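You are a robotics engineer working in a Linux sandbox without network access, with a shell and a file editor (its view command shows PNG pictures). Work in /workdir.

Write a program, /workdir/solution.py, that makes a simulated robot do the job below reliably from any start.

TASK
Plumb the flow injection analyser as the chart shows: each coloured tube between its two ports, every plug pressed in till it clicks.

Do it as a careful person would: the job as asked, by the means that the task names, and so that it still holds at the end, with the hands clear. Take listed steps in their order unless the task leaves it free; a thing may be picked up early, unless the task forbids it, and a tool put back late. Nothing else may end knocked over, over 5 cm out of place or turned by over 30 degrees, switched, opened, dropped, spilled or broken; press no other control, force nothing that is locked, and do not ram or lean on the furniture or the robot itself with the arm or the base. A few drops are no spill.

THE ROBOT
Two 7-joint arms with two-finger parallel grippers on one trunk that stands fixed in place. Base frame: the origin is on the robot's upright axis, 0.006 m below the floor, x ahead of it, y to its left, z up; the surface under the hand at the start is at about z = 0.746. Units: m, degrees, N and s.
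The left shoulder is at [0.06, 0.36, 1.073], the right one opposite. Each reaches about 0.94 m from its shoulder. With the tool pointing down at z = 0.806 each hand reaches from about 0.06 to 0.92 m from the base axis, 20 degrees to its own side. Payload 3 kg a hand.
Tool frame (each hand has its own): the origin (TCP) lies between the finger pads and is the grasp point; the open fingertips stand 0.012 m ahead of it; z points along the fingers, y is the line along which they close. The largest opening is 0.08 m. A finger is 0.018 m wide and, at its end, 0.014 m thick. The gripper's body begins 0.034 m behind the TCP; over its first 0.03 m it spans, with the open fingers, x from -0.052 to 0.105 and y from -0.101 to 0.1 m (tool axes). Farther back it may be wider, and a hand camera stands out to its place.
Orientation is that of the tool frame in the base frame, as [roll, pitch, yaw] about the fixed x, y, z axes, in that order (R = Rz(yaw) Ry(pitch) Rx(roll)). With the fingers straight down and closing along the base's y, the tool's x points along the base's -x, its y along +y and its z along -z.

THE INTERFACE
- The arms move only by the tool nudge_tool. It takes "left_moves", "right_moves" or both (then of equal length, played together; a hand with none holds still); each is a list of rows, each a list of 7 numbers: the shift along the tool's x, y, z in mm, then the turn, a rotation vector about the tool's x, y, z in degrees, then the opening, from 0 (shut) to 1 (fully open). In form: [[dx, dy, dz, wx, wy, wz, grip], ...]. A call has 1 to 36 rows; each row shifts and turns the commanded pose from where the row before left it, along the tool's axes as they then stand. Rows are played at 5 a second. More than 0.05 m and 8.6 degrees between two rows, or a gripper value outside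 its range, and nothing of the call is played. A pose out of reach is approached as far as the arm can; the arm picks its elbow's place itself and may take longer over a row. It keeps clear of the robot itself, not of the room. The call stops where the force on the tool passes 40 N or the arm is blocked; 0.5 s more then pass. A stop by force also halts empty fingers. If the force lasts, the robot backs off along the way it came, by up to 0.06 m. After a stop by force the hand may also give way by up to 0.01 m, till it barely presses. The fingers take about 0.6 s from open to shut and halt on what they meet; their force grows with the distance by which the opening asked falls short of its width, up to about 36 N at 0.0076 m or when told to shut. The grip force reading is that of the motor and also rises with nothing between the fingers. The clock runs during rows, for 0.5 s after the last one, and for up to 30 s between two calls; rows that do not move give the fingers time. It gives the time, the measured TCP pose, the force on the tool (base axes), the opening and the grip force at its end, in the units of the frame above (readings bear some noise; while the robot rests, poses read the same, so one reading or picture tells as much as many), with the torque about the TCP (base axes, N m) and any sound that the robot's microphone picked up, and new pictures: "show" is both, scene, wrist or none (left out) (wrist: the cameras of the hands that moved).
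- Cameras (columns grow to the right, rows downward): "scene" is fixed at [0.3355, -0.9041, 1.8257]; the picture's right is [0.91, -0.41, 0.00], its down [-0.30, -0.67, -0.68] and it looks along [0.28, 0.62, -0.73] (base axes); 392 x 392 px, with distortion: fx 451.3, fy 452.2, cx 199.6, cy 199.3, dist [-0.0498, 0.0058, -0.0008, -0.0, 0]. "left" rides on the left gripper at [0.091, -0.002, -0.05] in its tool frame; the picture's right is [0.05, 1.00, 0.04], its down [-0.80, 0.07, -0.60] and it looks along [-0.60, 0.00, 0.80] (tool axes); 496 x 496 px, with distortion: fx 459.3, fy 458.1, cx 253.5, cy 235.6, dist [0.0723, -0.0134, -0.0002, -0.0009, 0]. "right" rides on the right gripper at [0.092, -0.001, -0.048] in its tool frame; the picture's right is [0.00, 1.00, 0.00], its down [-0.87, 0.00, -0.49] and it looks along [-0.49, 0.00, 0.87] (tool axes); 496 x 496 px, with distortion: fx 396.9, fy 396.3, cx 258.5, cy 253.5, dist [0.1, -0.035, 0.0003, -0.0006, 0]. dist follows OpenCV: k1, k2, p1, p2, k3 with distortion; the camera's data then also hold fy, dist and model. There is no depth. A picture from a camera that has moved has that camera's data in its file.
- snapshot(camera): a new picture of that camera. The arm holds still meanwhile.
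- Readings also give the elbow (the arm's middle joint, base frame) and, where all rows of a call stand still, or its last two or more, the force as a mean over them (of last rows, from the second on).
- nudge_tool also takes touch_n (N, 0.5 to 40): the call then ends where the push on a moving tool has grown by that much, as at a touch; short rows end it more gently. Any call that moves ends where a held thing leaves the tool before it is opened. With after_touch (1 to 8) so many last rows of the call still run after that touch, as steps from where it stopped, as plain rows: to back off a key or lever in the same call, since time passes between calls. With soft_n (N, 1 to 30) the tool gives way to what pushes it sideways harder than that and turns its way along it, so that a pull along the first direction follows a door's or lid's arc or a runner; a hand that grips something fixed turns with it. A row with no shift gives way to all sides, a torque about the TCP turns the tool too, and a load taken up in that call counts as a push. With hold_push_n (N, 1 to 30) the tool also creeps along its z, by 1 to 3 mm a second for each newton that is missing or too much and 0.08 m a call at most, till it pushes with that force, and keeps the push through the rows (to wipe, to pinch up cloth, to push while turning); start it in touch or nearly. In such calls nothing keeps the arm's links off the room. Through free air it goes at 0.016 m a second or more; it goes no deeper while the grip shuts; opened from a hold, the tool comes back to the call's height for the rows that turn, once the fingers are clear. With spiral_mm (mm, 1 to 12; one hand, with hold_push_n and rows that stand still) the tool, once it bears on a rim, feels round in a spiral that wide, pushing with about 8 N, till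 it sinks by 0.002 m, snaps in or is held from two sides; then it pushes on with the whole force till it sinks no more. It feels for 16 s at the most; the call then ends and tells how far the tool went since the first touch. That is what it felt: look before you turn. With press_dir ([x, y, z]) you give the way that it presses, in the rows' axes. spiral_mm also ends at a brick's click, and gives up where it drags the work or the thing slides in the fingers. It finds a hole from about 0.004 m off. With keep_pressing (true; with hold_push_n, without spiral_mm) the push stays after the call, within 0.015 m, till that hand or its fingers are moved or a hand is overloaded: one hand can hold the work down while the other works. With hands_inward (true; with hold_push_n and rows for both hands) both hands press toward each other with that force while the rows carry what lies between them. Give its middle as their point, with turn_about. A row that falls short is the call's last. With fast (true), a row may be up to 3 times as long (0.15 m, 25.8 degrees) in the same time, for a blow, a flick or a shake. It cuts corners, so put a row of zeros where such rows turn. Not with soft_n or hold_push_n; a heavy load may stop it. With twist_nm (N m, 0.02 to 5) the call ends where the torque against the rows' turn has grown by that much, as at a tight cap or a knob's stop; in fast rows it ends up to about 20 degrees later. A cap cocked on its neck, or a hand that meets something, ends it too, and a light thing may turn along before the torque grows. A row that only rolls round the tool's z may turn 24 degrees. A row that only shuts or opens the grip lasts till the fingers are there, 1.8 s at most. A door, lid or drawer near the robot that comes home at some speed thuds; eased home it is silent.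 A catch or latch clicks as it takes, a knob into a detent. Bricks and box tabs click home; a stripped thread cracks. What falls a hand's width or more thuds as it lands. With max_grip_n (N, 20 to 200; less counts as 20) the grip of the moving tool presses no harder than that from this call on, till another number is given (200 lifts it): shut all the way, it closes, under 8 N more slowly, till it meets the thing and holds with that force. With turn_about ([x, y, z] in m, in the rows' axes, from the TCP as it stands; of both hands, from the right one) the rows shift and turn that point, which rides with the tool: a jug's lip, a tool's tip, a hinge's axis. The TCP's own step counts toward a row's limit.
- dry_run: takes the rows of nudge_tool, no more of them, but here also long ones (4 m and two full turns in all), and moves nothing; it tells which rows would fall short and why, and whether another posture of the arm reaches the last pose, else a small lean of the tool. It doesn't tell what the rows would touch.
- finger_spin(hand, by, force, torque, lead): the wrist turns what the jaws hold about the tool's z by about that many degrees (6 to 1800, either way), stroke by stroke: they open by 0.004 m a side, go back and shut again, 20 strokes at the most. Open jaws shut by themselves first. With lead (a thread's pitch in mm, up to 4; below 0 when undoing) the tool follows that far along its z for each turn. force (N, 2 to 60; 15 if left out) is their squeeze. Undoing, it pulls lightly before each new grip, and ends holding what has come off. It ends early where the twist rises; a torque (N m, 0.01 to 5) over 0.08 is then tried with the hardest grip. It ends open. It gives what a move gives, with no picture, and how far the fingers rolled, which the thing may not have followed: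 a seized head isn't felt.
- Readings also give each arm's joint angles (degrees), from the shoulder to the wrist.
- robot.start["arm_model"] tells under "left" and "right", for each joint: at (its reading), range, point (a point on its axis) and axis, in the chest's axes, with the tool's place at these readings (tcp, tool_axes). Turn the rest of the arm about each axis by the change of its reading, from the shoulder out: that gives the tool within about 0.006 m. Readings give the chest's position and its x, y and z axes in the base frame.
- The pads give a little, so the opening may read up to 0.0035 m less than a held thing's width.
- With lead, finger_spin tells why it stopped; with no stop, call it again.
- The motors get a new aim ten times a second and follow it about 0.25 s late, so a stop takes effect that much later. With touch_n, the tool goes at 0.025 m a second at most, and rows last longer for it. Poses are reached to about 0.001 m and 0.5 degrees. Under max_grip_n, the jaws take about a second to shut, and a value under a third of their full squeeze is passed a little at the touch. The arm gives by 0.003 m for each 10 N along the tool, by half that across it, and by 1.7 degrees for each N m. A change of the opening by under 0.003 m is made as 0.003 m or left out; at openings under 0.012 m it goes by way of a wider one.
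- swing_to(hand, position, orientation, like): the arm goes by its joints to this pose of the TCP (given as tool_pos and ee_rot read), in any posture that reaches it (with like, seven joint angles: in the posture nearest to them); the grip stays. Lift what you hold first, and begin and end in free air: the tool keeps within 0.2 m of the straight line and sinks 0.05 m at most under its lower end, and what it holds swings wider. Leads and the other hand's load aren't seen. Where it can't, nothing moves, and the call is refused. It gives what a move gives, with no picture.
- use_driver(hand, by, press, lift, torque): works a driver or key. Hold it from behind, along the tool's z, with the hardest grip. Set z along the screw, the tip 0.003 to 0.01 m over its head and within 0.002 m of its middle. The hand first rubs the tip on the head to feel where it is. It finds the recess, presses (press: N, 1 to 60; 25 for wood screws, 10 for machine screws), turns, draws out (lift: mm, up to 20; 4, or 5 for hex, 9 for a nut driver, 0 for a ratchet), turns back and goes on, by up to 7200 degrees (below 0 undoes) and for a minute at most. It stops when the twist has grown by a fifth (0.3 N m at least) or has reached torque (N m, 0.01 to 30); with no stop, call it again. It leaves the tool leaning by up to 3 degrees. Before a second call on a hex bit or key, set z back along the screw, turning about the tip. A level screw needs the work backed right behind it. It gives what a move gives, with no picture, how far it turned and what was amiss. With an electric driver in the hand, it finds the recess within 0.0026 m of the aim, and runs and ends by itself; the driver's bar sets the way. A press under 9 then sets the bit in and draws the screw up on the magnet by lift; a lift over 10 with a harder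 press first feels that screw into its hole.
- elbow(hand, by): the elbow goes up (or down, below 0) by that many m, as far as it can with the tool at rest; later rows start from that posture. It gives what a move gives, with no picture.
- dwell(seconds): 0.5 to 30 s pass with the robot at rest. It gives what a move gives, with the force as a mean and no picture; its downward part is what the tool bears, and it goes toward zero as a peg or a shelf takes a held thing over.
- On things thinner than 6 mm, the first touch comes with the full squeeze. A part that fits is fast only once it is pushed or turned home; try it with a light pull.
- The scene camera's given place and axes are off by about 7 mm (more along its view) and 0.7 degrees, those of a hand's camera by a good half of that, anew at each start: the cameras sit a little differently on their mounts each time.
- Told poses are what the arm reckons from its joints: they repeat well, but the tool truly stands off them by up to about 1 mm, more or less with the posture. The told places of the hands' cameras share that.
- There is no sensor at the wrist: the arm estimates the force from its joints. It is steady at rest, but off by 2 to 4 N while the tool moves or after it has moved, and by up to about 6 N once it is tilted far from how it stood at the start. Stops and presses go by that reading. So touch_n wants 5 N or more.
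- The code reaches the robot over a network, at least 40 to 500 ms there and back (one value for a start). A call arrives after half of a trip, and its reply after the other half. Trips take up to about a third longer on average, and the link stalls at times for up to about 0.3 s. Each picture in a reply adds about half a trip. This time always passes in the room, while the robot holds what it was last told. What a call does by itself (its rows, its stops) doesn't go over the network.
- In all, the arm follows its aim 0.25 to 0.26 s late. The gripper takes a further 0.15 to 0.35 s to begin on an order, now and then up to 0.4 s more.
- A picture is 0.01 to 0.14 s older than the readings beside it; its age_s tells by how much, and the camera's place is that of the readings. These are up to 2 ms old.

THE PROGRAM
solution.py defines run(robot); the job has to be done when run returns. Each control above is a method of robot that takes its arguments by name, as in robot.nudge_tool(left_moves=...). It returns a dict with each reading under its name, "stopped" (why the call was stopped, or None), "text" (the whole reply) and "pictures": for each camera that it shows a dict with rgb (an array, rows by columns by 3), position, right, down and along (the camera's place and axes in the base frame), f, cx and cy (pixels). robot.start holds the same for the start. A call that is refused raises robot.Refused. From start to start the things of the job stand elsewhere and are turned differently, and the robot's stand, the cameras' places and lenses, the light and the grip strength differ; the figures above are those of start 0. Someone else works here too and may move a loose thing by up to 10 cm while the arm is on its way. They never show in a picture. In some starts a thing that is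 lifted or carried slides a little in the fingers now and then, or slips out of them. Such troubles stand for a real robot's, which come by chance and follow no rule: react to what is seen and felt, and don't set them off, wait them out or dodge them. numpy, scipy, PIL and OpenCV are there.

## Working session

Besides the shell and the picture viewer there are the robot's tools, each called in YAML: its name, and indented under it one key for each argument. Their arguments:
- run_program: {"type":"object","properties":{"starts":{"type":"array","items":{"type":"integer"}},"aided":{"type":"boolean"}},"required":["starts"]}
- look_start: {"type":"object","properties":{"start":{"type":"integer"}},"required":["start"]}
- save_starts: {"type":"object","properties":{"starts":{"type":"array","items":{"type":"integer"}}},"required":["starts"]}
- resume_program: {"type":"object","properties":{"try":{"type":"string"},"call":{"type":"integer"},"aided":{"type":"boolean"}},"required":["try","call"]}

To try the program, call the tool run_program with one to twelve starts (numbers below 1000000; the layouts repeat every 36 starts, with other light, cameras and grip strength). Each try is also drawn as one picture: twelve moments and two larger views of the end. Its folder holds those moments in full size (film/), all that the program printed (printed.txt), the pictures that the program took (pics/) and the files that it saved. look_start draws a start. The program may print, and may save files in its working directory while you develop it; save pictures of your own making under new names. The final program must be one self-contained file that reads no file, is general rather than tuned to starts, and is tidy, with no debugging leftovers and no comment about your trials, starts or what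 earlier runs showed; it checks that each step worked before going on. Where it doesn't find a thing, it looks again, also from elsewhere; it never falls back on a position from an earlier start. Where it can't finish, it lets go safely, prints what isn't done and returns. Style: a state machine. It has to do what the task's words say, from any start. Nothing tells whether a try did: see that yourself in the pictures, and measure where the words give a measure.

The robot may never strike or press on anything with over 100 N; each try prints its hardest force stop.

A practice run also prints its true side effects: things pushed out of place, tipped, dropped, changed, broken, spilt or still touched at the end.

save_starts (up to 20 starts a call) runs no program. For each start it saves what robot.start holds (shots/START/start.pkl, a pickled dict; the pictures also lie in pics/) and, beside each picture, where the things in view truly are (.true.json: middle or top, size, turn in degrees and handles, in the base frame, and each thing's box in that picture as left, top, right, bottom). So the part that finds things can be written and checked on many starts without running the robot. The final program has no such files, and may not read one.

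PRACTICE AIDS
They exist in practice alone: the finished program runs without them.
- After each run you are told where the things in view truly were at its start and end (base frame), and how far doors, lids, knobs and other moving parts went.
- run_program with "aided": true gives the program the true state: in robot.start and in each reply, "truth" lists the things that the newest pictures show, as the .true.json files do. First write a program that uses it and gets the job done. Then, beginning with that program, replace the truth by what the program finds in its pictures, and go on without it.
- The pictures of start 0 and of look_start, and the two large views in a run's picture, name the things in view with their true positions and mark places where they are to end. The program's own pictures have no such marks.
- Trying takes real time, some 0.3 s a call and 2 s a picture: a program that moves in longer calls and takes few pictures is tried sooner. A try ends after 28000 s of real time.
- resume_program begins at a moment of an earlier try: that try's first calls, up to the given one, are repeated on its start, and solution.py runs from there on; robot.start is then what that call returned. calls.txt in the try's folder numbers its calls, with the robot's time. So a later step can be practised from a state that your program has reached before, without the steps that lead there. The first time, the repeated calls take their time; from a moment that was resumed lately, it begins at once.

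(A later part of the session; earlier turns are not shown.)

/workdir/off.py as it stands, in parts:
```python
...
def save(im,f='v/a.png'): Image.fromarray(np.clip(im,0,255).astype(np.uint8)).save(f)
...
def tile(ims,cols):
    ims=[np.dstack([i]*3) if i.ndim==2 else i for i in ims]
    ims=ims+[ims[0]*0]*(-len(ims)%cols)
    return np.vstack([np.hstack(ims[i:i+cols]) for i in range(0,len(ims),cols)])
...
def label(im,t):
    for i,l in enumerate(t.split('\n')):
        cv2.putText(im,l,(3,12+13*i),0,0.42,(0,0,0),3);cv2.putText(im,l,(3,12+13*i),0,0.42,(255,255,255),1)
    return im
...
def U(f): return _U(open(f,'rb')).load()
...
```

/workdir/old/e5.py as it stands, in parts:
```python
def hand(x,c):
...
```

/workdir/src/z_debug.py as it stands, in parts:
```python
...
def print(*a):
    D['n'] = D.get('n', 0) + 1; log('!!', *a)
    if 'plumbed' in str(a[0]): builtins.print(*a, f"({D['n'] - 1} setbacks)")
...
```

View /workdir/start0/pics/000_scene.png

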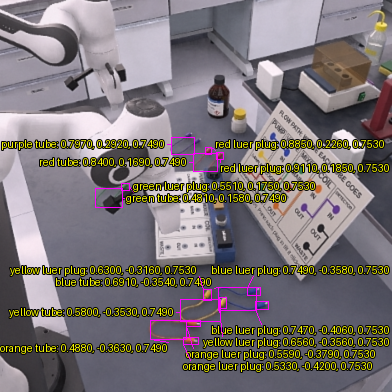

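View /workdir/runs/011_start0/film.png

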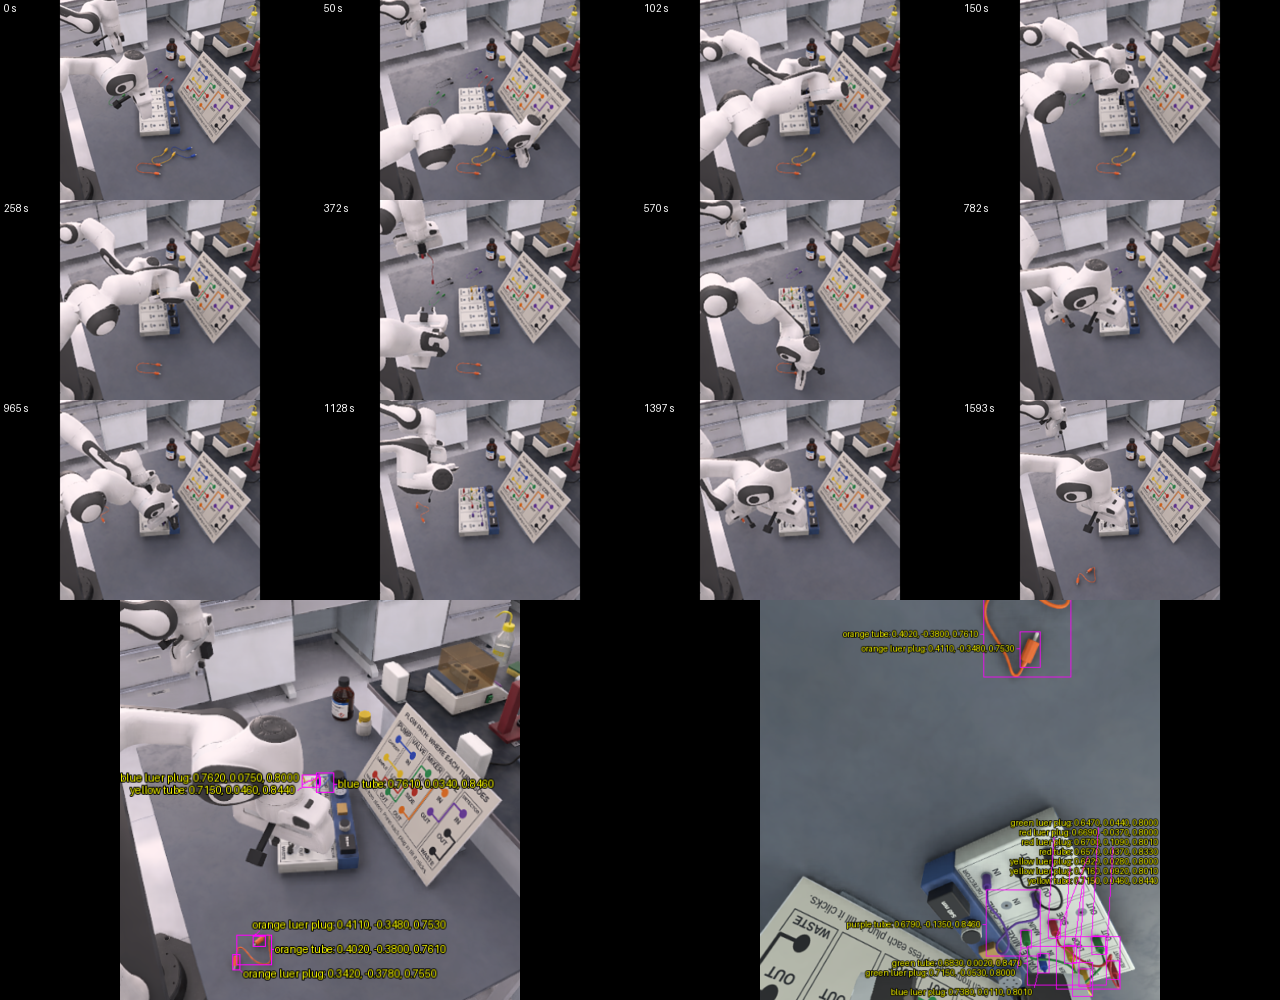

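```bash
cd /workdir && python tl.py '011*' 420 12
```

```text
runs/011_start0 END 3292
   blu: se17 PK20 HO30 CA38 {0.6,l,1,0,-75,0,0,0,-109,0}B147 l49 OK HO64 B273 l75 x l86 OK
   yel: PK100 HO109 CA117 {0.0,l,1,1,-90,0,0,1,-109,0}B1126 l128 x l139 OK HO156 B2165 l167 OK
   red: PK181 CA191 CH200 HO203 CA211 {1.5,l,2,1,-90,0,0,2,-90,0}B1220 l222 OK HO237 B2246 l248 OK
   gre: PK262 HO272 CA280 {0.0,r,1,2,90,0,2,0,126,0}B1289 l291 OK HO305 B2314 l316 OK
   ora: PK331 HO341 CA349 {1.4,l,2,2,-90,0,3,0,126,-8}B1358 l360 OK HO374 B2383 !NCW! B2386 !NCW! PD389 UN392 CA400 !NCW! CA402 !NCW! PD404 PK408 !jaws closed to! PK419 !jaws closed to! PK430 !jaws closed to! PK441 !jaws closed to!
   pur: PK452 CA462 CH471 CA474 CH483 HO486 CA494 {3.1,r,3,1,90,0,4,0,106,0}B1503 l505 OK HO519 B2528 l530 x l541 x l561 x l573 x !plug doesn't g! B2591 l593 x l605 x l620 x l631 OK
   bla: PK645 HO655 CA663 {0.0,r,4,1,90,0,4,2,-19,0}B1672 l674 x l686 x l698 x l709 x !plug doesn't g! B1721 l723 x l734 OK HO747 B2756 l758 x l776 x l787 x l798 OK
   ora: PK812 HO821 CA829 !NCW! CA839 !NCW! PD849 PK853 !NCW! PK861 !NCW! PK869 !NCW! PK877 !jaws closed to! PK888 !jaws closed to! PK900 !NCW! PD910 !NCW! PD912 !NCW! PD914 !NCW! PD916 !NCW! PD918 !NCW! PD920 !NCW! PD922 !NCW! PD924 !NCW! FIN924 !orange!
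runs/011_start3 END 2554
   blu: se17 PK20 HO30 CA38 {2.1,l,1,0,-90,0,0,0,-84,0}B147 l49 OK HO64 !NCW! HO72 !NCW! PD80 UN83 CA91 B1100 l102 x l119 OK HO135 B2144 l146 OK
   yel: PK161 HO171 CA179 {0.0,l,1,1,-90,0,0,1,-84,0}B1188 l190 OK HO208 B2217 l219 OK
   red: PK235 HO244 CA252 {0.0,r,0,2,90,0,2,1,116,0}B1261 l263 OK HO277 B2286 !an arm fell sh! B2291 l293 OK
   gre: PK308 HO318 CA326 {0.0,r,1,2,90,0,2,0,151,0}B1335 l337 OK HO351 B2360 l362 x l374 OK
   ora: PK389 CA399 CH411 HO414 CA422 {1.5,r,2,2,90,0,3,0,151,0}B1431 l433 OK HO447 !NCW! HO455 B2464 l466 !NCW! B2471 !helper has no ! B2474 !helper has no ! PD476 UN479 CA487 !no plug hangs ! CA493 !no plug hangs ! PD499 PK503 CA513 !NCW! CA515 !NCW! PD517
   pur: PK521 !stopped in row! PK530 !stopped in row! PK539 !stopped in row! PK548 HO557 CA565 {0.1,r,3,1,90,0,4,0,147,0}B1574 l576 OK HO590 !NCW! HO598 !NCW! PD606 UN609 !NCW! UN614 !NCW! UN617 !NCW!
   bla: PK620 !tube isn't whe! se625 PK628 !tube isn't whe! se633 PK636 !tube isn't whe! se641 !NCW! se644 PK647 !tube isn't whe! se652 PK655 !tube isn't whe! se660 PK663 !tube isn't whe! se668 !NCW!
   ora: PK671 CA681 !NCW! CA683 !NCW! PD685 PK689 !NCW! CA700 !NCW! CA702 !NCW! PD704 PK708 !NCW! se712 PK715 !NCW! se720 !NCW!
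   pur: UN723 !NCW! UN726 !NCW! UN729 !NCW! UN732 !NCW! UN735 !NCW! UN738 !NCW! UN741 !NCW! UN744 !NCW!
   bla: PK747 !NCW! se750 !NCW! se753 !NCW! se756 !NCW! se759 !NCW! se762 !NCW! se765 !NCW! se768 !NCW!
   ora: se771 !NCW! se774 !NCW! se777 !NCW! se780 !NCW! se783 !NCW! se786 !NCW! se789 !NCW! se792 !NCW!
runs/011_start7 END 4580
   blu: se17 PK20 HO30 CA38 {0.9,l,1,0,-105,0,0,0,-71,0}B147 l49 x l61 OK HO76 !NCW! HO84 !NCW! PD92 UN95 CA103 B1112 l114 OK HO131 B2140 l142 x l160 x l177 OK
   yel: PK193 HO203 CA211 {0.0,l,1,1,-90,0,0,1,-71,0}B1220 l222 OK HO237 B2246 l248 x l266 OK
   red: PK282 CA291 CH300 HO303 CA311 {1.5,l,2,1,-90,0,0,2,-51,0}B1323 l325 x l337 OK HO351 B2360 l362 x l378 OK
   gre: PK395 HO404 CA412 {0.0,r,1,2,90,0,2,0,164,0}B1421 l423 x l434 x l452 x l470 x !plug doesn't g! B1488 l490 x l507 !NCW! B1511 !NCW! B1512 !NCW! CH513 HO516 CA524 B1536 l538 OK HO555 B2564 !an arm fell sh! B2569 l571 x l583 OK
   ora: PK602 HO612 CA620 {0.5,l,2,2,-90,0,3,0,164,0}B1629 l631 x l642 OK HO659 B2668 l671 x l683 x l694 x l706 x !plug doesn't g! B2719 l721 x l733 x l744 x l756 x !plug doesn't g! PD770 UN773 !jaws closed to! UN783 !jaws closed to! UN793 !jaws closed to! UN803 !jaws closed to! UN813 !jaws closed to! UN823 !jaws closed to!
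   pur: PK833 CA842 CH851 CA854 CH863 HO866 !NCW! HO873 !NCW! PD880 PK884 HO893 CA901 {0.2,r,3,1,90,0,4,0,145,0}B1910 l912 x l924 x l935 x l947 x !plug doesn't g! B1960 l962 x l973 x l984 x l995 x
runs/011_start15 END 4530
   blu: se17 PK20 CA29 CH38 HO41 CA49 {3.0,r,0,0,90,0,1,0,93,0}B158 l60 OK HO75 B284 l86 OK
   yel: PK101 HO110 CA118 {0.0,l,1,1,-90,0,0,1,-87,0}B1127 l129 OK HO144 B2153 l155 OK
   red: PK169 HO179 CA187 {0.0,r,0,2,90,0,2,1,112,0}B1196 l198 OK HO213 B2222 l224 x l235 x l251 OK
   gre: PK266 CA275 CH284 HO287 CA295 {1.5,l,1,2,-90,0,2,0,148,0}B1304 l306 x l324 !NCW! B1328 !NCW! B1330 !NCW! CH332 HO335 CA343 B1352 l354 x l372 x l383 x !plug doesn't g! B1401 l403 !NCW! CH407 HO410 CA418 B1427 l429 x l447 OK HO462 B2471 !NCW! B2474 !NCW! PD477 UN480 !NCW!
   ora: PK484 HO494 CA502 {0.0,l,2,2,-90,0,3,0,148,0}B1511 !NCW! B1512 !NCW! CH513 HO516 CA524 B1536 !NCW! B1537 !NCW! CH538 HO541 CA549 B1558 !NCW! B1559 !NCW! CH560 HO563 CA571 !no plug hangs ! CA577 !no plug hangs ! PD583
   pur: PK587 !NCW! se592 !NCW! se595 !NCW! se598 !NCW! se601 PK604 !NCW! se607 PK610 CA619 !NCW! CA621 !NCW! PD623 PK627 CA636 CH645 HO648 CA656 {3.0,l,3,1,-90,0,4,0,143,-8}B1665 l667 OK HO681 B2690 !NCW! PD693
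   bla: PK696 !NCW! PK703 !NCW! PK710 !NCW! PK717 !NCW! PK724 !NCW! PK731 HO741 CA749 {0.0,r,4,1,90,0,4,2,3,0}B1758 l760 OK HO774 B2783 l785 x l796 OK
   gre: UN811 CA819 !NCW! CA821 !NCW! PD823 PK827 !jaws closed to! PK838 !NCW! PK846 !NCW! PK854 !NCW! PK862 !NCW! PK870 !NCW!
   ora: PK878 HO888 CA896 {0.0,r,2,2,90,0,3,0,148,0}B1905 l907 OK HO921 B2930 l932 x l950 x l966 x l981 x !plug doesn't g! B21000 l1002 x l1014 x
runs/011_start20 END 4508
   blu: se17 PK20 CA29 !no plug hangs ! CA46 !no plug hangs ! PD58 PK62 CA71 CH80 HO83 CA91 {3.6,r,0,0,90,0,1,0,91,0}B1100 l102 OK HO117 B2126 l128 OK
   yel: PK143 HO153 CA161 {0.1,l,1,1,-90,0,0,1,-89,0}B1170 l172 x l184 OK HO200 B2209 l211 OK
   red: PK226 CA235 CH244 CA247 CH259 HO262 CA270 {3.0,r,0,2,90,0,2,1,110,0}B1282 l284 OK HO299 B2308 l310 OK
   gre: PK324 HO334 CA342 {0.0,r,1,2,90,0,2,0,146,0}B1351 l353 OK HO368 B2377 !NCW! B2380 !NCW! PD383 UN386 CA394 !NCW! CA396 !NCW! PD398 !stopped in row! CA403 B1412 l414 OK HO428 B2437 !NCW! B2440 !NCW! PD443 UN446 CA454 !NCW! PD456 !stopped in row! PD461 !stopped in row! PD466
   ora: PK470 CA479 CH488 HO491 CA499 {1.5,r,2,2,90,0,3,0,146,0}B1508 l510 OK HO524 B2533 l535 !NCW! B2540 !helper has no ! B2543 !helper has no ! PD545 UN548 CA556 !NCW! CA558 !NCW! PD560 PK564 CA574 !no plug hangs ! CA581 !no plug hangs ! PD588 PK592 !jaws closed to!
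   pur: PK604 HO613 CA621 {0.7,r,3,1,90,0,4,0,126,0}B1633 l635 OK HO652 B2661 l663 x !NCW! B2686 !an arm fell sh! B2691 !stopped in row! PD696 UN699 CA707 !NCW! CA709 !NCW! PD711 PK715 CA725 !no plug hangs ! CA731 !no plug hangs ! PD737 PK741 !NCW!
   bla: PK749 HO758 CA766 {0.0,r,4,2,90,0,4,1,-179,0}B1778 l780 OK HO794 !NCW! HO802 B2811 !NCW! B2814 !NCW! PD817 UN820 !NCW! UN824 !NCW! UN827 !NCW! UN830 !NCW! UN833 !NCW!
   gre: PK836 CA846 !NCW! CA856 !NCW! PD866 PK870 !NCW! CA880 !NCW! CA890 !NCW! PD900 PK904 !NCW! PD914 PK918 !NCW! CA929 !NCW! PD939
   ora: PK943 !NCW! CA955 !no plug hangs ! CA963 !no plug hangs ! PD969 PK973 CA983 !no plug hangs ! CA989 !no plug hangs ! PD995 PK999 CA1008 !no plug hangs ! CA1014 !no plug hangs ! PD1020 PK1024 CA1033 !no plug hangs ! PD1039
   pur: PK1043 CA1052 !no plug hangs ! CA1058 !no plug hangs ! PD1064 PK1068 CA1078 !no plug hangs ! CA1084 !no plug hangs ! PD1090 PK1094 CA1104 !no plug hangs ! CA1110 !no plug hangs ! PD1116 PK1120 CA1129 !no plug hangs ! CA1135 !no plug hangs ! PD1141
   bla: UN1145 CA1153 !NCW! CA1165 {0.0,r,4,2,90,0,4,1,-179,0}B11182 l1185 OK HO1200 B21209 !NCW! B21212 !NCW! PD1215 UN1218 !NCW! UN1222 !NCW! UN1225 !NCW! UN1228 !NCW! UN1231 !NCW!
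runs/011_start22 END 1512
   blu: se17 PK20 CA30 CH39 CA42 CH54 HO57 CA65 {6.3,l,1,0,-75,8,0,0,-86,0}B177 l79 OK HO94 B2103 l105 x l118 x l136 OK
   yel: PK150 CA160 CH172 CA175 CH184 !stopped in row! HO188 CA196 {3.0,l,1,1,-90,0,0,1,-86,0}B1208 l210 x l222 OK HO238 B2247 l249 x l261 x l278 x l289 x !plug doesn't g! B2309 l311 x l323 OK
   red: PK337 CA347 CH356 HO359 CA367 {3.3,l,0,2,-90,0,2,1,128,0}B1376 l378 !NCW! B1382 !NCW! B1383 !NCW! CH384 !NCW! B1385 !NCW! B1386 !NCW! CH387 !NCW! CH388 !NCW! PD389 CH389 !NCW! CH390 !NCW! PD391 CH391 !NCW! CH392 !NCW! PD393 CH393 !NCW! CH394 !NCW! PD395 CH395 !NCW! CH396 !NCW! FIN396 !red, orange, g!
```

```bash
cd /workdir && ls shots shots/0 shots/0/pics && python - <<'E'
import json,glob
for s in (0,3):
    T={}
    for f in glob.glob(f'shots/{s}/pics/*.true.json'):
        d=json.load(open(f))
        d=d if isinstance(d,list) else d.get('things',d)
        for t in d: T[(t['name'],tuple(t.get('centre',t.get('top',[0]))))]=t
    for k,t in sorted(T.items()): print(s,{a:b for a,b in t.items() if a not in('box',)})
E
cat runs/011_start0/printed.txt | tail -5; cat runs/013_start22/log.txt | tail -22 | cut -c1-260
```

```text
shots:
0
1
10
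11
12
13
14
15
16
17
18
19
2
20
21
22
23
3
4
5
6
7
8
9

shots/0:
pics
start.pkl

shots/0/pics:
000_left.json
000_left.png
000_left.true.json
000_right.json
000_right.png
000_right.true.json
000_scene.json
000_scene.png
000_scene.true.json
0 {'name': 'blue luer plug', 'centre': [0.747, -0.406, 0.753], 'size': [0.014, 0.014, 0.036], 'yaw': -92.0, 'tilt': 90, 'foot_top_z': [0.746, 0.759]}
0 {'name': 'blue luer plug', 'centre': [0.749, -0.358, 0.753], 'size': [0.014, 0.014, 0.036], 'yaw': -92.0, 'tilt': 90, 'foot_top_z': [0.746, 0.759]}
0 {'name': 'blue tube', 'centre': [0.691, -0.354, 0.749], 'corners': [[0.657, -0.328, 0.747], [0.726, -0.405, 0.752], [0.73, -0.405, 0.753], [0.673, -0.312, 0.747]], 'top_z': 0.753}
0 {'name': 'green luer plug', 'centre': [0.525, 0.216, 0.753], 'size': [0.014, 0.014, 0.036], 'yaw': -57.0, 'tilt': 90, 'foot_top_z': [0.746, 0.759]}
0 {'name': 'green luer plug', 'centre': [0.551, 0.175, 0.753], 'size': [0.014, 0.014, 0.036], 'yaw': -57.0, 'tilt': 90, 'foot_top_z': [0.746, 0.759]}
0 {'name': 'green tube', 'centre': [0.481, 0.158, 0.749], 'corners': [[0.443, 0.15, 0.747], [0.46, 0.123, 0.747], [0.536, 0.166, 0.753], [0.51, 0.206, 0.753]], 'top_z': 0.753}
0 {'name': 'orange luer plug', 'centre': [0.533, -0.42, 0.753], 'size': [0.014, 0.014, 0.036], 'yaw': -123.0, 'tilt': 90, 'foot_top_z': [0.746, 0.759]}
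0 {'name': 'orange luer plug', 'centre': [0.559, -0.379, 0.753], 'size': [0.014, 0.014, 0.036], 'yaw': -123.0, 'tilt': 90, 'foot_top_z': [0.746, 0.759]}
0 {'name': 'orange tube', 'centre': [0.488, -0.363, 0.749], 'corners': [[0.45, -0.359, 0.747], [0.518, -0.411, 0.753], [0.544, -0.37, 0.753], [0.469, -0.332, 0.747]], 'top_z': 0.753}
0 {'name': 'purple tube', 'centre': [0.797, 0.292, 0.749], 'corners': [[0.76, 0.296, 0.747], [0.77, 0.264, 0.747], [0.853, 0.286, 0.753], [0.837, 0.331, 0.753]], 'top_z': 0.753}
0 {'name': 'red luer plug', 'centre': [0.885, 0.226, 0.753], 'size': [0.014, 0.014, 0.036], 'yaw': -59.0, 'tilt': 90, 'foot_top_z': [0.746, 0.759]}
0 {'name': 'red luer plug', 'centre': [0.911, 0.185, 0.753], 'size': [0.014, 0.014, 0.036], 'yaw': -59.0, 'tilt': 90, 'foot_top_z': [0.746, 0.759]}
0 {'name': 'red tube', 'centre': [0.84, 0.169, 0.749], 'corners': [[0.801, 0.166, 0.747], [0.815, 0.137, 0.747], [0.896, 0.176, 0.753], [0.871, 0.217, 0.753]], 'top_z': 0.753}
0 {'name': 'yellow luer plug', 'centre': [0.63, -0.316, 0.753], 'size': [0.014, 0.014, 0.036], 'yaw': -57.0, 'tilt': 90, 'foot_top_z': [0.746, 0.759]}
0 {'name': 'yellow luer plug', 'centre': [0.656, -0.356, 0.753], 'size': [0.014, 0.014, 0.036], 'yaw': -57.0, 'tilt': 90, 'foot_top_z': [0.746, 0.759]}
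0 {'name': 'yellow tube', 'centre': [0.58, -0.353, 0.749], 'corners': [[0.54, -0.335, 0.747], [0.547, -0.364, 0.747], [0.642, -0.365, 0.753], [0.615, -0.325, 0.753]], 'top_z': 0.753}
3 {'name': 'blue luer plug', 'centre': [0.707, -0.385, 0.741], 'size': [0.013, 0.013, 0.035], 'yaw': -105.0, 'tilt': 90, 'foot_top_z': [0.735, 0.748]}
3 {'name': 'blue luer plug', 'centre': [0.719, -0.338, 0.741], 'size': [0.013, 0.013, 0.035], 'yaw': -105.0, 'tilt': 90, 'foot_top_z': [0.735, 0.748]}
3 {'name': 'blue tube', 'centre': [0.648, -0.345, 0.738], 'corners': [[0.608, -0.35, 0.736], [0.692, -0.381, 0.741], [0.704, -0.334, 0.741], [0.615, -0.321, 0.736]], 'top_z': 0.741}
3 {'name': 'green luer plug', 'centre': [0.6, 0.237, 0.741], 'size': [0.013, 0.013, 0.035], 'yaw': -69.0, 'tilt': 90, 'foot_top_z': [0.735, 0.748]}
3 {'name': 'green luer plug', 'centre': [0.617, 0.192, 0.741], 'size': [0.013, 0.013, 0.035], 'yaw': -69.0, 'tilt': 90, 'foot_top_z': [0.735, 0.748]}
3 {'name': 'green tube', 'centre': [0.545, 0.19, 0.738], 'corners': [[0.507, 0.19, 0.736], [0.518, 0.16, 0.736], [0.601, 0.186, 0.741], [0.584, 0.231, 0.741]], 'top_z': 0.741}
3 {'name': 'orange luer plug', 'centre': [0.55, -0.356, 0.741], 'size': [0.013, 0.013, 0.035], 'yaw': -108.0, 'tilt': 90, 'foot_top_z': [0.735, 0.748]}
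3 {'name': 'orange luer plug', 'centre': [0.565, -0.31, 0.741], 'size': [0.013, 0.013, 0.035], 'yaw': -108.0, 'tilt': 90, 'foot_top_z': [0.735, 0.748]}
3 {'name': 'orange tube', 'centre': [0.494, -0.312, 0.738], 'corners': [[0.456, -0.318, 0.736], [0.535, -0.351, 0.741], [0.55, -0.305, 0.741], [0.467, -0.287, 0.736]], 'top_z': 0.741}
3 {'name': 'purple tube', 'centre': [0.75, 0.312, 0.738], 'corners': [[0.714, 0.32, 0.736], [0.72, 0.287, 0.736], [0.805, 0.301, 0.741], [0.794, 0.348, 0.741]], 'top_z': 0.741}
3 {'name': 'red luer plug', 'centre': [0.809, 0.203, 0.741], 'size': [0.013, 0.013, 0.035], 'yaw': -80.0, 'tilt': 90, 'foot_top_z': [0.735, 0.748]}
3 {'name': 'red luer plug', 'centre': [0.817, 0.155, 0.741], 'size': [0.013, 0.013, 0.035], 'yaw': -80.0, 'tilt': 90, 'foot_top_z': [0.735, 0.748]}
3 {'name': 'red tube', 'centre': [0.747, 0.168, 0.738], 'corners': [[0.709, 0.179, 0.736], [0.712, 0.147, 0.736], [0.801, 0.153, 0.741], [0.793, 0.2, 0.741]], 'top_z': 0.741}
3 {'name': 'yellow luer plug', 'centre': [0.48, -0.177, 0.741], 'size': [0.013, 0.013, 0.035], 'yaw': -57.0, 'tilt': 90, 'foot_top_z': [0.735, 0.748]}
3 {'name': 'yellow luer plug', 'centre': [0.506, -0.217, 0.741], 'size': [0.013, 0.013, 0.035], 'yaw': -57.0, 'tilt': 90, 'foot_top_z': [0.735, 0.748]}
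3 {'name': 'yellow tube', 'centre': [0.437, -0.234, 0.738], 'corners': [[0.4, -0.239, 0.736], [0.417, -0.267, 0.736], [0.493, -0.226, 0.741], [0.466, -0.186, 0.741]], 'top_z': 0.741}
orange, put_down: no clear way
orange, put_down: no clear way
orange, put_down: no clear way
orange, put_down: no clear way
not plumbed: orange
     l [0.4995 0.36   1.1101] yaw -40 tilt 0.3 F[-0.1, -1.7, -1.4] w 0.08 g 0.1 q[-1, -21, 1, 135, 1, 66, -41] dq 0
@ rest[-1.0, -20.0, 1.0, 134.0, 0.0, 66.0, -40.0] 54.7 [-1.0, -21.0, 1.0, 135.0, 1.0, 66.0, -41.0] [0.0261, 0.3572, 1.3979] [0.4995 0.36   1.1101] []
#18 t=58.4 [38s] swing_to 0 {'hand': 'left', 'position': [0.45, 0.02, 1.12], 'orientation': [-180.0, -58.00000000000001, -90.00000000000004], 'like': [17.043355688373275, -16.60464102507753, 12.10401773316581, 139.8783928033531, 77.04052443080283, 52.642594149
     l [0.45   0.02   1.1201] yaw 90 tilt 58.1 F[-1.9, 2.6, 0.5] w 0.08 g 0.1 q[15, -17, 14, 140, 78, 53, 70] dq 2
@ P3[17.0, -17.0, 12.0, 140.0, 77.0, 53.0, 70.0] 58.4 [15.0, -17.0, 14.0, 140.0, 78.0, 53.0, 70.0] [0.041, 0.344, 1.399] [0.45   0.02   1.1201] []
#19 t=62.1 [40s] swing_to 0 {'hand': 'left', 'position': [0.45, 0.0, 1.2], 'orientation': [-179.99999999999997, -4.999999999999995, 90.00000000000003], 'like': [25.302242714378608, -3.7060288590391406, 18.080749120370662, 103.02470601249208, -2.502605831674862
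     l [ 0.4501 -0.0003  1.1998] yaw -90 tilt 5.0 F[-1.0, -1.3, -2.2] w 0.08 g 0.1 q[23, -4, 20, 103, -2, 84, -46] dq 2
@ P2[25.0, -4.0, 18.0, 103.0, -3.0, 84.0, -46.0] 62.1 [23.0, -4.0, 20.0, 103.0, -2.0, 84.0, -46.0] [0.101, 0.3111, 1.393] [ 0.4501 -0.0003  1.1998] []
#20 t=64.7 [42s] swing_to 0 {'hand': 'left', 'position': [0.7, 0.0, 0.9], 'orientation': [180.0, 0.0, 29.999999999999993], 'like': [13.365391210720798, 46.10756416486441, 21.907220879723273, 78.26874988465579, -18.26129852739613, 59.096760490935864, -111.43537
     l [ 0.6998 -0.0001  0.8997] yaw -150 tilt 0.1 F[0.8, -1.4, -0.6] w 0.08 g 0.1 q[14, 46, 22, 78, -18, 59, -112] dq 0
@ P4[13.0, 46.0, 22.0, 78.0, -18.0, 59.0, -111.0] 64.7 [14.0, 46.0, 22.0, 78.0, -18.0, 59.0, -112.0] [0.3261, 0.265, 1.2378] [ 0.6998 -0.0001  0.8997] []
#21 t=69.6 [45s] swing_to 0 {'hand': 'left', 'position': [0.47, 0.03, 1.0], 'orientation': [0.0, 73.00000000000001, -61.999999999999986], 'like': [17.22432489402473, 10.661473009604027, 7.963909084454806, 153.324330498124, 144.3391111282616, 93.12444247488637,
     l [0.4703 0.0304 1.0004] yaw -62 tilt 107.1 F[-4.1, -1.1, 1.1] w 0.08 g 0.0 q[14, 11, 10, 153, 144, 93, -172] dq 2
@ P0[17.0, 11.0, 8.0, 153.0, 144.0, 93.0, -172.0] 69.6 [15.0, 11.0, 10.0, 153.0, 144.0, 93.0, -172.0] [0.19, 0.3109, 1.368] [0.4703 0.0304 1.0004] []
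#22 t=74.0 [48s] swing_to 0 {'hand': 'left', 'position': [0.5, 0.36, 1.1099999999999999], 'orientation': [180.0, 0.0, 140.0], 'like': [-1.1721403666734658, -20.300875532256367, 1.0943847999921599, 134.4000042931342, 0.43456093045245164, 65.90835205395533, -40.
     l [0.4997 0.3598 1.1102] yaw -40 tilt 0.2 F[-2.9, -1.0, -2.8] w 0.08 g 0.1 q[-1, -20, 1, 134, 1, 66, -40] dq 0
@ rest[-1.0, -20.0, 1.0, 134.0, 0.0, 66.0, -40.0] 74.0 [-1.0, -20.0, 1.0, 134.0, 1.0, 66.0, -40.0] [0.027, 0.3581, 1.398] [0.4997 0.3598 1.1102] []
#23 t=75.1 [49s] swing_to 0 {'hand': 'left', 'position': [0.5, 0.36, 1.1099999999999999], 'orientation': [180.0, 0.0, 140.0], 'like': [-1.1721403666734658, -20.300875532256367, 1.0943847999921599, 134.4000042931342, 0.43456093045245164, 65.90835205395533, -40.
     l [0.4999 0.3601 1.1101] yaw -40 tilt 0.2 F[-2.6, -0.8, -2.7] w 0.08 g 0.0 q[-1, -20, 1, 134, 1, 66, -40] dq 0
@ rest[-1.0, -20.0, 1.0, 134.0, 0.0, 66.0, -40.0] 75.1 [-1.0, -20.0, 1.0, 134.0, 1.0, 66.0, -40.0] [0.027, 0.3581, 1.398] [0.4999 0.3601 1.1101] []
@ {'stopped': None, 'text': 'every row is in reach', 'every row is in reach': '', 'pictures': {}}
@ ['stopped', 'text', 'taken', 'truth', 'pictures']
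```

```bash
cd /workdir && for s in 0 3 7 15 20; do echo start $s; grep -E '^== .* unplug|anchor' runs/011_start$s/log.txt | awk '/unplug/{printf "\nUN%s: ", $6; next} {n++; if(n%2==1){gsub(/anchor|\[|\]/,""); printf "(%s,%s) ", $1,$2}}' | cut -c1-330; echo; done
```

```text
start 0
(0.11,-0.04) (0.09,0.03) (0.13,-0.32) (-0.27,0.19) (-0.02,-0.15) (-0.03,-0.2) (-0.34,0.06) (0.39,0.41) (-0.21,1.22) (-0.06,0.34) (-0.04,0.17) 
UN392: (-0.05,0.37) (-0.27,0.17) (-0.33,0.51) (None,) (None,) (None,) (None,) (None,) (None,) (None,) (None,) (None,) (None,) (None,) (None,) (None,) (None,) (None,) (None,) 

start 3
(0.41,0.37) 
UN83: (0.95,0.06) (1.06,0.52) (0.99,-0.2) (0.81,0.33) (1.04,0.45) (0.91,0.02) (0.51,-0.42) (0.53,0.22) (0.39,-0.94) (0.14,-0.89) (0.47,-0.04) (-0.08,-0.64) 
UN479: (0.4,-0.68) 
UN609: 
UN614: 
UN617: 
UN723: 
UN726: 
UN729: 
UN732: 
UN735: 
UN738: 
UN741: 
UN744: 
UN795: 
UN798: 
UN801: 
UN804: 
UN807: 
UN810: 
UN813: 
UN816: 
UN867: 
UN870: 
UN873: 
UN876: 
UN879: 
UN882: 
UN885: 
UN888: 

start 7
(0.02,0.57) (0.38,0.39) 
UN95: (0.08,0.6) (-0.15,0.36) (2.92,0.24) (3.26,0.25) (2.1,0.06) (2.66,0.69) (2.56,0.69) (2.01,0.22) (0.93,0.16) (2.31,1.04) (2.54,1.16) (1.37,0.1) (1.77,0.09) (1.55,0.17) (2.06,1.33) (1.89,1.6) (2.53,2.44) (2.63,2.39) (None,) (-0.74,1.16) (-0.04,3.05) (None,) (None,) (None,) (None,) (None,) (None,) (None,) (None,) (None,) 
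UN773: 
UN783: 
UN793: 
UN803: 
UN813: 
UN823: (None,) (None,) (None,) (None,) (None,) (None,) (None,) (None,) 

start 15
(-0.89,-0.47) (-0.81,-0.39) (-0.38,-0.34) (-0.42,-0.75) (-0.34,-0.3) (-0.99,0.24) (-2.49,1.81) (-1.3,0.16) (-0.42,-0.57) (None,) (-0.11,-0.53) (None,) (None,) (None,) (None,) (None,) 
UN480: (0.62,-0.38) (-0.13,0.5) (0.23,0.71) (0.2,0.75) 
UN811: (0.24,0.1) (None,) (None,) (None,) (None,) (None,) (None,) 

start 20
(-0.3,0.84) (-0.34,0.66) (-0.38,0.24) (-0.39,-0.18) (-0.52,0.17) (0.05,0.5) (-0.7,0.17) (-0.58,-0.13) 
UN386: (-0.73,-0.79) 
UN446: (-0.14,0.4) (0.23,-1.55) 
UN548: (-0.31,-0.6) (-1.28,-0.35) 
UN699: (-0.63,0.24) 
UN820: 
UN824: 
UN827: 
UN830: 
UN833: 
UN1145: (0.2,0.02) 
UN1218: 
UN1222: 
UN1225: 
UN1228: 
UN1231: 
```

```bash
cd /workdir && cat see.py && for x in "20 29" "20 46" "20 574" "20 1052" "3 487" "15 571"; do set -- $x; grep -A32 -E "catch after call $2 " runs/011_start$1/log.txt | grep -E '^==|fit|!!' | awk '{print} /^!!/{exit}' | cut -c1-200; done
```

```text
# see.py fits RUN [from to] | see.py views RUN n n n
from off import *
run=glob.glob('runs/'+sys.argv[2])[0]
if sys.argv[1]=='fits':
    F=U(run+'/fits.pkl');st=state_of(run);ims=[]
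    sel=sys.argv[3:]
    for i,r in enumerate(F):
        if sel and not(str(i) in sel or r['colour'] in sel or r['state'] in sel or f"{r['colour']}:{r['state']}" in sel): continue
        for w,sc in zip(witnesses(run,r,st),r['fit'].scores):
            ims.append(label(draw(w,r['fit'].plug,240),f"{i} {r['state']} v{w.view.n}{w.view.hand[0]} {sc:.2f}"))
    save(tile(ims,min(len(ims),8 if len(ims)>18 else 6)))
else:
    ns=sys.argv[3:]; fs=[f'{run}/v{int(n):04d}.pkl' for n in ns] or sorted(glob.glob(run+'/v*.pkl'))
    sz=496 if len(fs)<=3 else 400 if len(fs)<=8 else 300
    save(tile([label(cv2.resize(U(f).rgb,(sz,sz),interpolation=cv2.INTER_AREA),f[-8:-4]+U(f).hand[0]) for f in fs],min(len(fs),4 if len(fs)<=8 else 6)))
== blue catch after call 29 t=58.2 holds {'right': ('tube', [10.0, 0.0, -0.0], 0)} plan (3.6, 'right', [((0, 0), 90, 0), ((1, 0), 91, 0)])
     fit0 v[32, 33] 0.47 [0.92 0.02] d=[ -3.2   1.8 -12.1] lean=[ 6.5 -3. ] at [0.4532 0.0317 1.0385] tilt 7.2 TRUE err [-1.   1.6  1. ] tilt 10
     fit1 v[35, 36] 0.42 [0.81 0.02] d=[-0.3  0.3  1.3] lean=[ 0.1 -1.3] at [0.4533 0.0319 1.0371] tilt 7.9 TRUE err [-0.9  1.8 -0.4] tilt 11
     fit2 v[37, 38] 0.44 [0.83 0.06] d=[-2.2 -4.2 -6.1] lean=[ -4.3 -11.7] at [0.4561 0.0278 1.0445] tilt 15.0 TRUE err [ 2.  -2.6  7.1] tilt 10
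     fit3 v[40, 41] 0.35 [0.77 0.02] d=[1.2 2.2 4.9] lean=[ 6.  20.2] at [0.4546 0.0286 1.0393] tilt 10.2 TRUE err [ 0.4 -1.2  1.8] tilt 11
     fit4 v[42, 43] 0.39 [0.8  0.02] d=[1.6 4.2 8. ] lean=[ 9.4 22.4] at [0.4541 0.0298 1.0358] tilt 14.5 TRUE err [-0.2  0.  -1.7] tilt 11
!! blue, catch: no plug hangs from the hand
== blue catch after call 46 t=78.8 holds {'right': ('tube', [10.0, 0.0, -0.0], 0)} plan (3.6, 'right', [((0, 0), 90, 0), ((1, 0), 91, 0)])
     fit5 v[49, 50] 0.46 [0.89 0.06] d=[ -3.8  -5.6 -18. ] lean=[ 3.9 -9.4] at [0.4538 0.0243 1.0444] tilt 10.2 TRUE err [ 2.7 -4.   5.9] tilt 10
     fit6 v[52, 53] 0.37 [0.76 0.05] d=[1.4 4.3 1.5] lean=[-0.3 -1.7] at [0.4523 0.0283 1.0422] tilt 11.7 TRUE err [1.2 0.  3.8] tilt 10
     fit7 v[54, 55] 0.38 [0.75 0.05] d=[1.7 4.8 2.3] lean=[-0.2 -1.4] at [0.4519 0.0286 1.0414] tilt 11.5 TRUE err [0.8 0.3 3. ] tilt 10
!! blue, catch: no plug hangs from the hand
== orange catch after call 574 t=1023.0 holds {'right': ('tube', [10.0, 0.0, -0.0], 0)} plan (1.5, 'right', [((2, 2), 90, 0), ((3, 0), 146, 0)])
     fit78 v[577, 578] 0.24 [0.21 0.3 ] d=[-14.9  21.5  20.4] lean=[-3.6 -0.5] at [0.4649 0.0513 1.056 ] tilt 3.6 TRUE err [  24.    23.3 -108.5] tilt 111
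!! orange, catch: no plug hangs from the hand
== purple catch after call 1052 t=1940.5 holds {'right': ('front', [10.2, 0.0, 14.6], 5)} plan (2.2, 'right', [((3, 1), 90, 0), ((4, 0), 126, 0)])
     fit134 v[1055, 1056] 0.24 [0.15 0.36] d=[-11.3  12.8   4.7] lean=[-3.6 19.2] at [0.4613 0.0427 1.0067] tilt 20.0 TRUE err [  11.4   33.2 -201.7] tilt 97
!! purple, catch: no plug hangs from the hand
== orange catch after call 487 t=804.2 holds {'right': ('rear', [-0.0, -0.0, -10.0], -90)} plan (1.5, 'right', [((2, 2), 90, 0), ((3, 0), 151, 0)])
     fit71 v[490, 491] 0.24 [0.49 0.12] d=[30.6 60.7  1.6] lean=[23.9 17.4] at [0.4194 0.0906 1.0207] tilt 31.0 TRUE err [-25.2  54.1 -99.6] tilt 126
!! orange, catch: no plug hangs from the hand
== orange catch after call 571 t=1205.7 holds {'left': ('rear', [-0.0, -0.0, -10.0], -90)} plan (0.0, 'left', [((2, 2), -90, 0), ((3, 0), 148, 0)])
     fit79 v[574, 575] 0.19 [0.06 0.37] d=[-43.8 -16.5   0.6] lean=[21.   0.5] at [ 0.4938 -0.0464  1.0205] tilt 21.6 TRUE err [  9.3 -33.4 -63.9] tilt 52
!! orange, catch: no plug hangs from the hand
```

```bash
cd /workdir && cat > mv.py <<'E'
# mv.py size cols run:call ...
from off import *
sz,cols=int(sys.argv[1]),int(sys.argv[2]);ims=[]
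for a in sys.argv[3:]:
    if ':' in a: r,a=a.split(':'); r=r if '_' in r else r.replace('s','_start')
    v=U(f'runs/{r}/v{int(a):04d}.pkl'); ims.append(label(cv2.resize(v.rgb,(sz,sz),interpolation=cv2.INTER_AREA),f'{r} {a}{v.hand[0]}'))
save(tile(ims,cols))
E
python mv.py 330 4 011s20:32 33 577 578 1055 1056 011s3:490 491 011s15:574 575 011s20:1046 1048
```

```text
Traceback (most recent call last):
  File "/workdir/mv.py", line 6, in <module>
    v=U(f'runs/{r}/v{int(a):04d}.pkl'); ims.append(label(cv2.resize(v.rgb,(sz,sz),interpolation=cv2.INTER_AREA),f'{r} {a}{v.hand[0]}'))
  File "/workdir/off.py", line 44, in U
    def U(f): return _U(open(f,'rb')).load()
                        ~~~~^^^^^^^^
FileNotFoundError: [Errno 2] No such file or directory: 'runs/011_start20/v1046.pkl'
```

View /workdir/v/a.png

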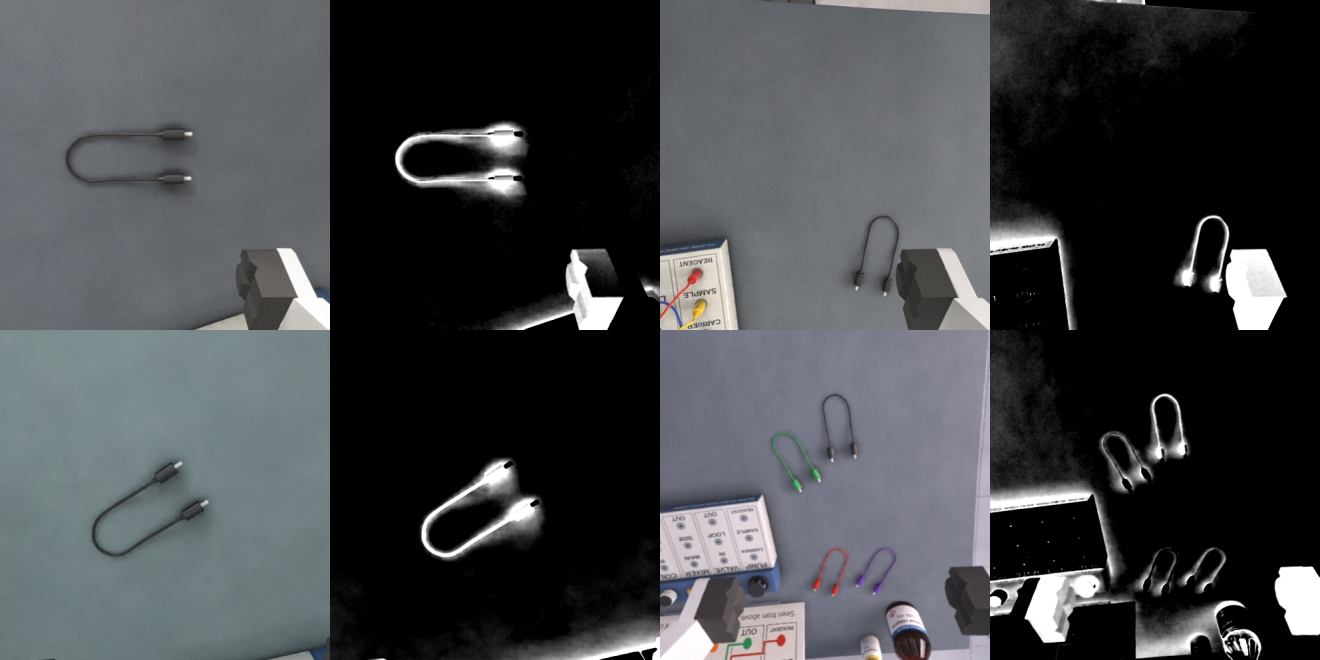

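```bash
cd /workdir && python mv.py 300 5 011s20:32 33 577 578 1055 1056 011s3:490 491 011s15:574 575
```

```text
(no output)
```

View /workdir/v/a.png

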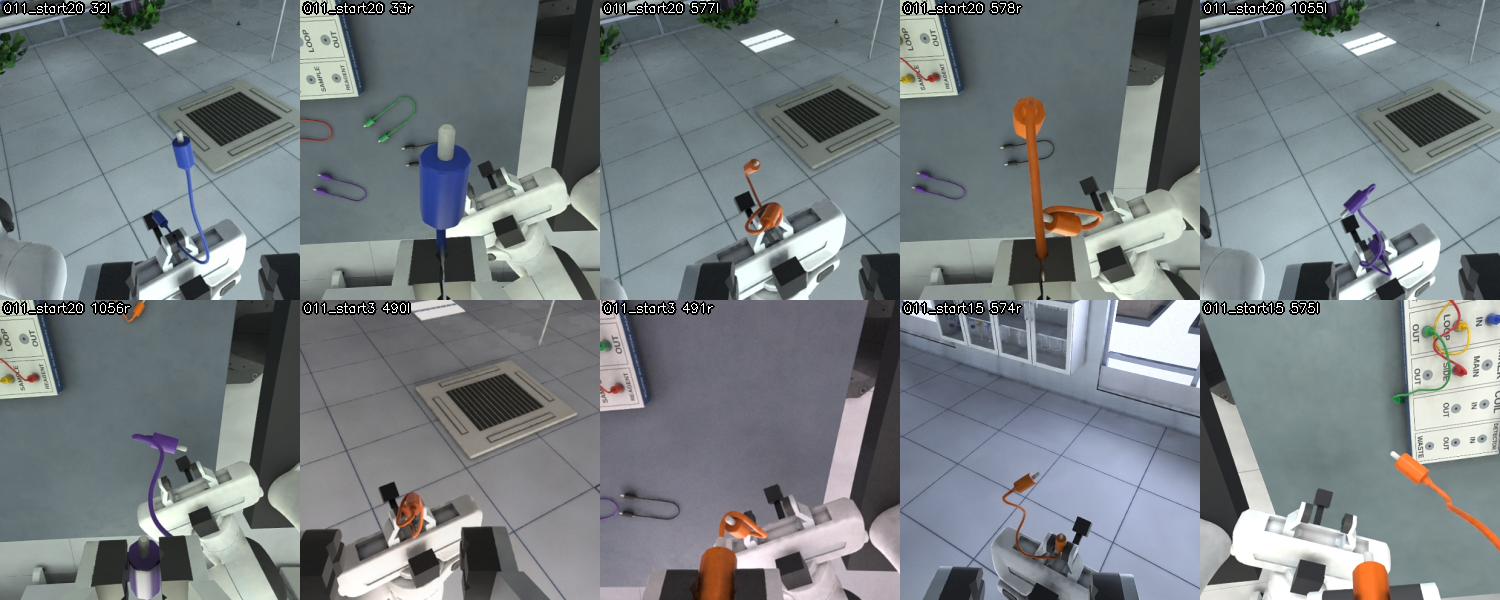

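```bash
cd /workdir && for s in 0 3 7 15 20 22; do echo start $s; awk '/^== /{c=$2; st=$3; n=$6; if(st=="pick"||st=="unplug")printf "%s[%s] ", substr(c,1,3),substr(st,1,2); first=1} /fit[0-9]/{if(st=="catch"&&first){printf "%s:%s ", n, $NF; first=0}}' runs/011_start$s/log.txt | sed -E 's/(\w+\[\w+\] )\1+/\1/g' | cut -c1-700; echo; done; grep -E "look" runs/011_start15/log.txt | awk '{gsub("#",""); if($1>484&&$1<576) printf "%s%s ",$1,substr($3,1,1)}'
```

```text
start 0
blu[pi] 38:14 yel[pi] 117:9 red[pi] 191:9 211:8 gre[pi] 280:8 ora[pi] 349:9 ora[un] ora[pi] pur[pi] 462:28 474:11 494:29.5 bla[pi] 663:6.2 ora[pi] 829:72 839:72 ora[pi] 

start 3
blu[pi] 38:10 blu[un] 91:30 yel[pi] 179:12 red[pi] 252:10 gre[pi] 326:10 ora[pi] 399:12 422:15 ora[un] 487:126 493:126 ora[pi] pur[pi] 565:10 pur[un] bla[pi] ora[pi] pur[un] bla[pi] pur[un] 

start 7
blu[pi] 38:13 blu[un] 103:46 yel[pi] 211:10 red[pi] 291:10 311:10 gre[pi] 412:7 524:43 ora[pi] 620:10 ora[un] pur[pi] 842:9 854:11 pur[pi] 901:32 

start 15
blu[pi] 29:10 49:8 yel[pi] 118:11 red[pi] 187:11 gre[pi] 275:10 295:10 343:52 418:63 gre[un] ora[pi] 502:12 524:53 549:51 571:52 577:52 pur[pi] 636:15 656:6 bla[pi] 749:10.8 gre[un] gre[pi] ora[pi] 896:53 

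start 20
blu[pi] 29:10 46:10 blu[pi] 71:10 91:13 yel[pi] 161:10 red[pi] 235:9 247:10 270:30 gre[pi] 342:9 gre[un] 403:28 gre[un] ora[pi] 479:10 499:14 ora[un] ora[pi] 574:111 581:111 ora[pi] pur[pi] 621:11 pur[un] pur[pi] 725:95 731:95 pur[pi] bla[pi] 766:8.9 bla[un] gre[pi] 846:88 856:88 gre[pi] 880:86 890:85 gre[pi] 929:85 ora[pi] 955:141 963:141 ora[pi] 983:131 989:131 ora[pi] 1008:136 1014:136 ora[pi] 1033:74 pur[pi] 1052:97 1058:97 pur[pi] 1078:77 1084:77 pur[pi] 1104:73 1110:73 pur[pi] 1129:77 1135:77 bla[un] 1153:28.2 1165:31.0 bla[un] gre[pi] 1245:85 1255:85 1271:88 1281:88 1300:34 

start 22
blu[pi] 30:8 42:17 65:27 yel[pi] 160:10 175:9 196:44 red[pi] 347:8 367:7 

486r 488r 496l 498l 505r 506l 508r 509l 518l 520l 527r 528l 530r 531l 533r 534l 543l 545l 552r 553l 555r 556l 565l 567l 574r 575l 
```

```bash
cd /workdir && grep -E "look" runs/011_start7/log.txt | awk '{gsub("#",""); if($1>30&&$1<145) printf "%s%s ",$1,substr($3,1,1)}'; python mv.py 300 5 011s15:505 527 552 011s7:41 50 51 79 81 106 115
```

```text
32l 34l 41r 42l 44r 45l 50l 51r 62l 63r 79l 81l 87l 89l 97l 106r 107l 109r 110l 115l 116r 134l 136l 143l 144r 
```

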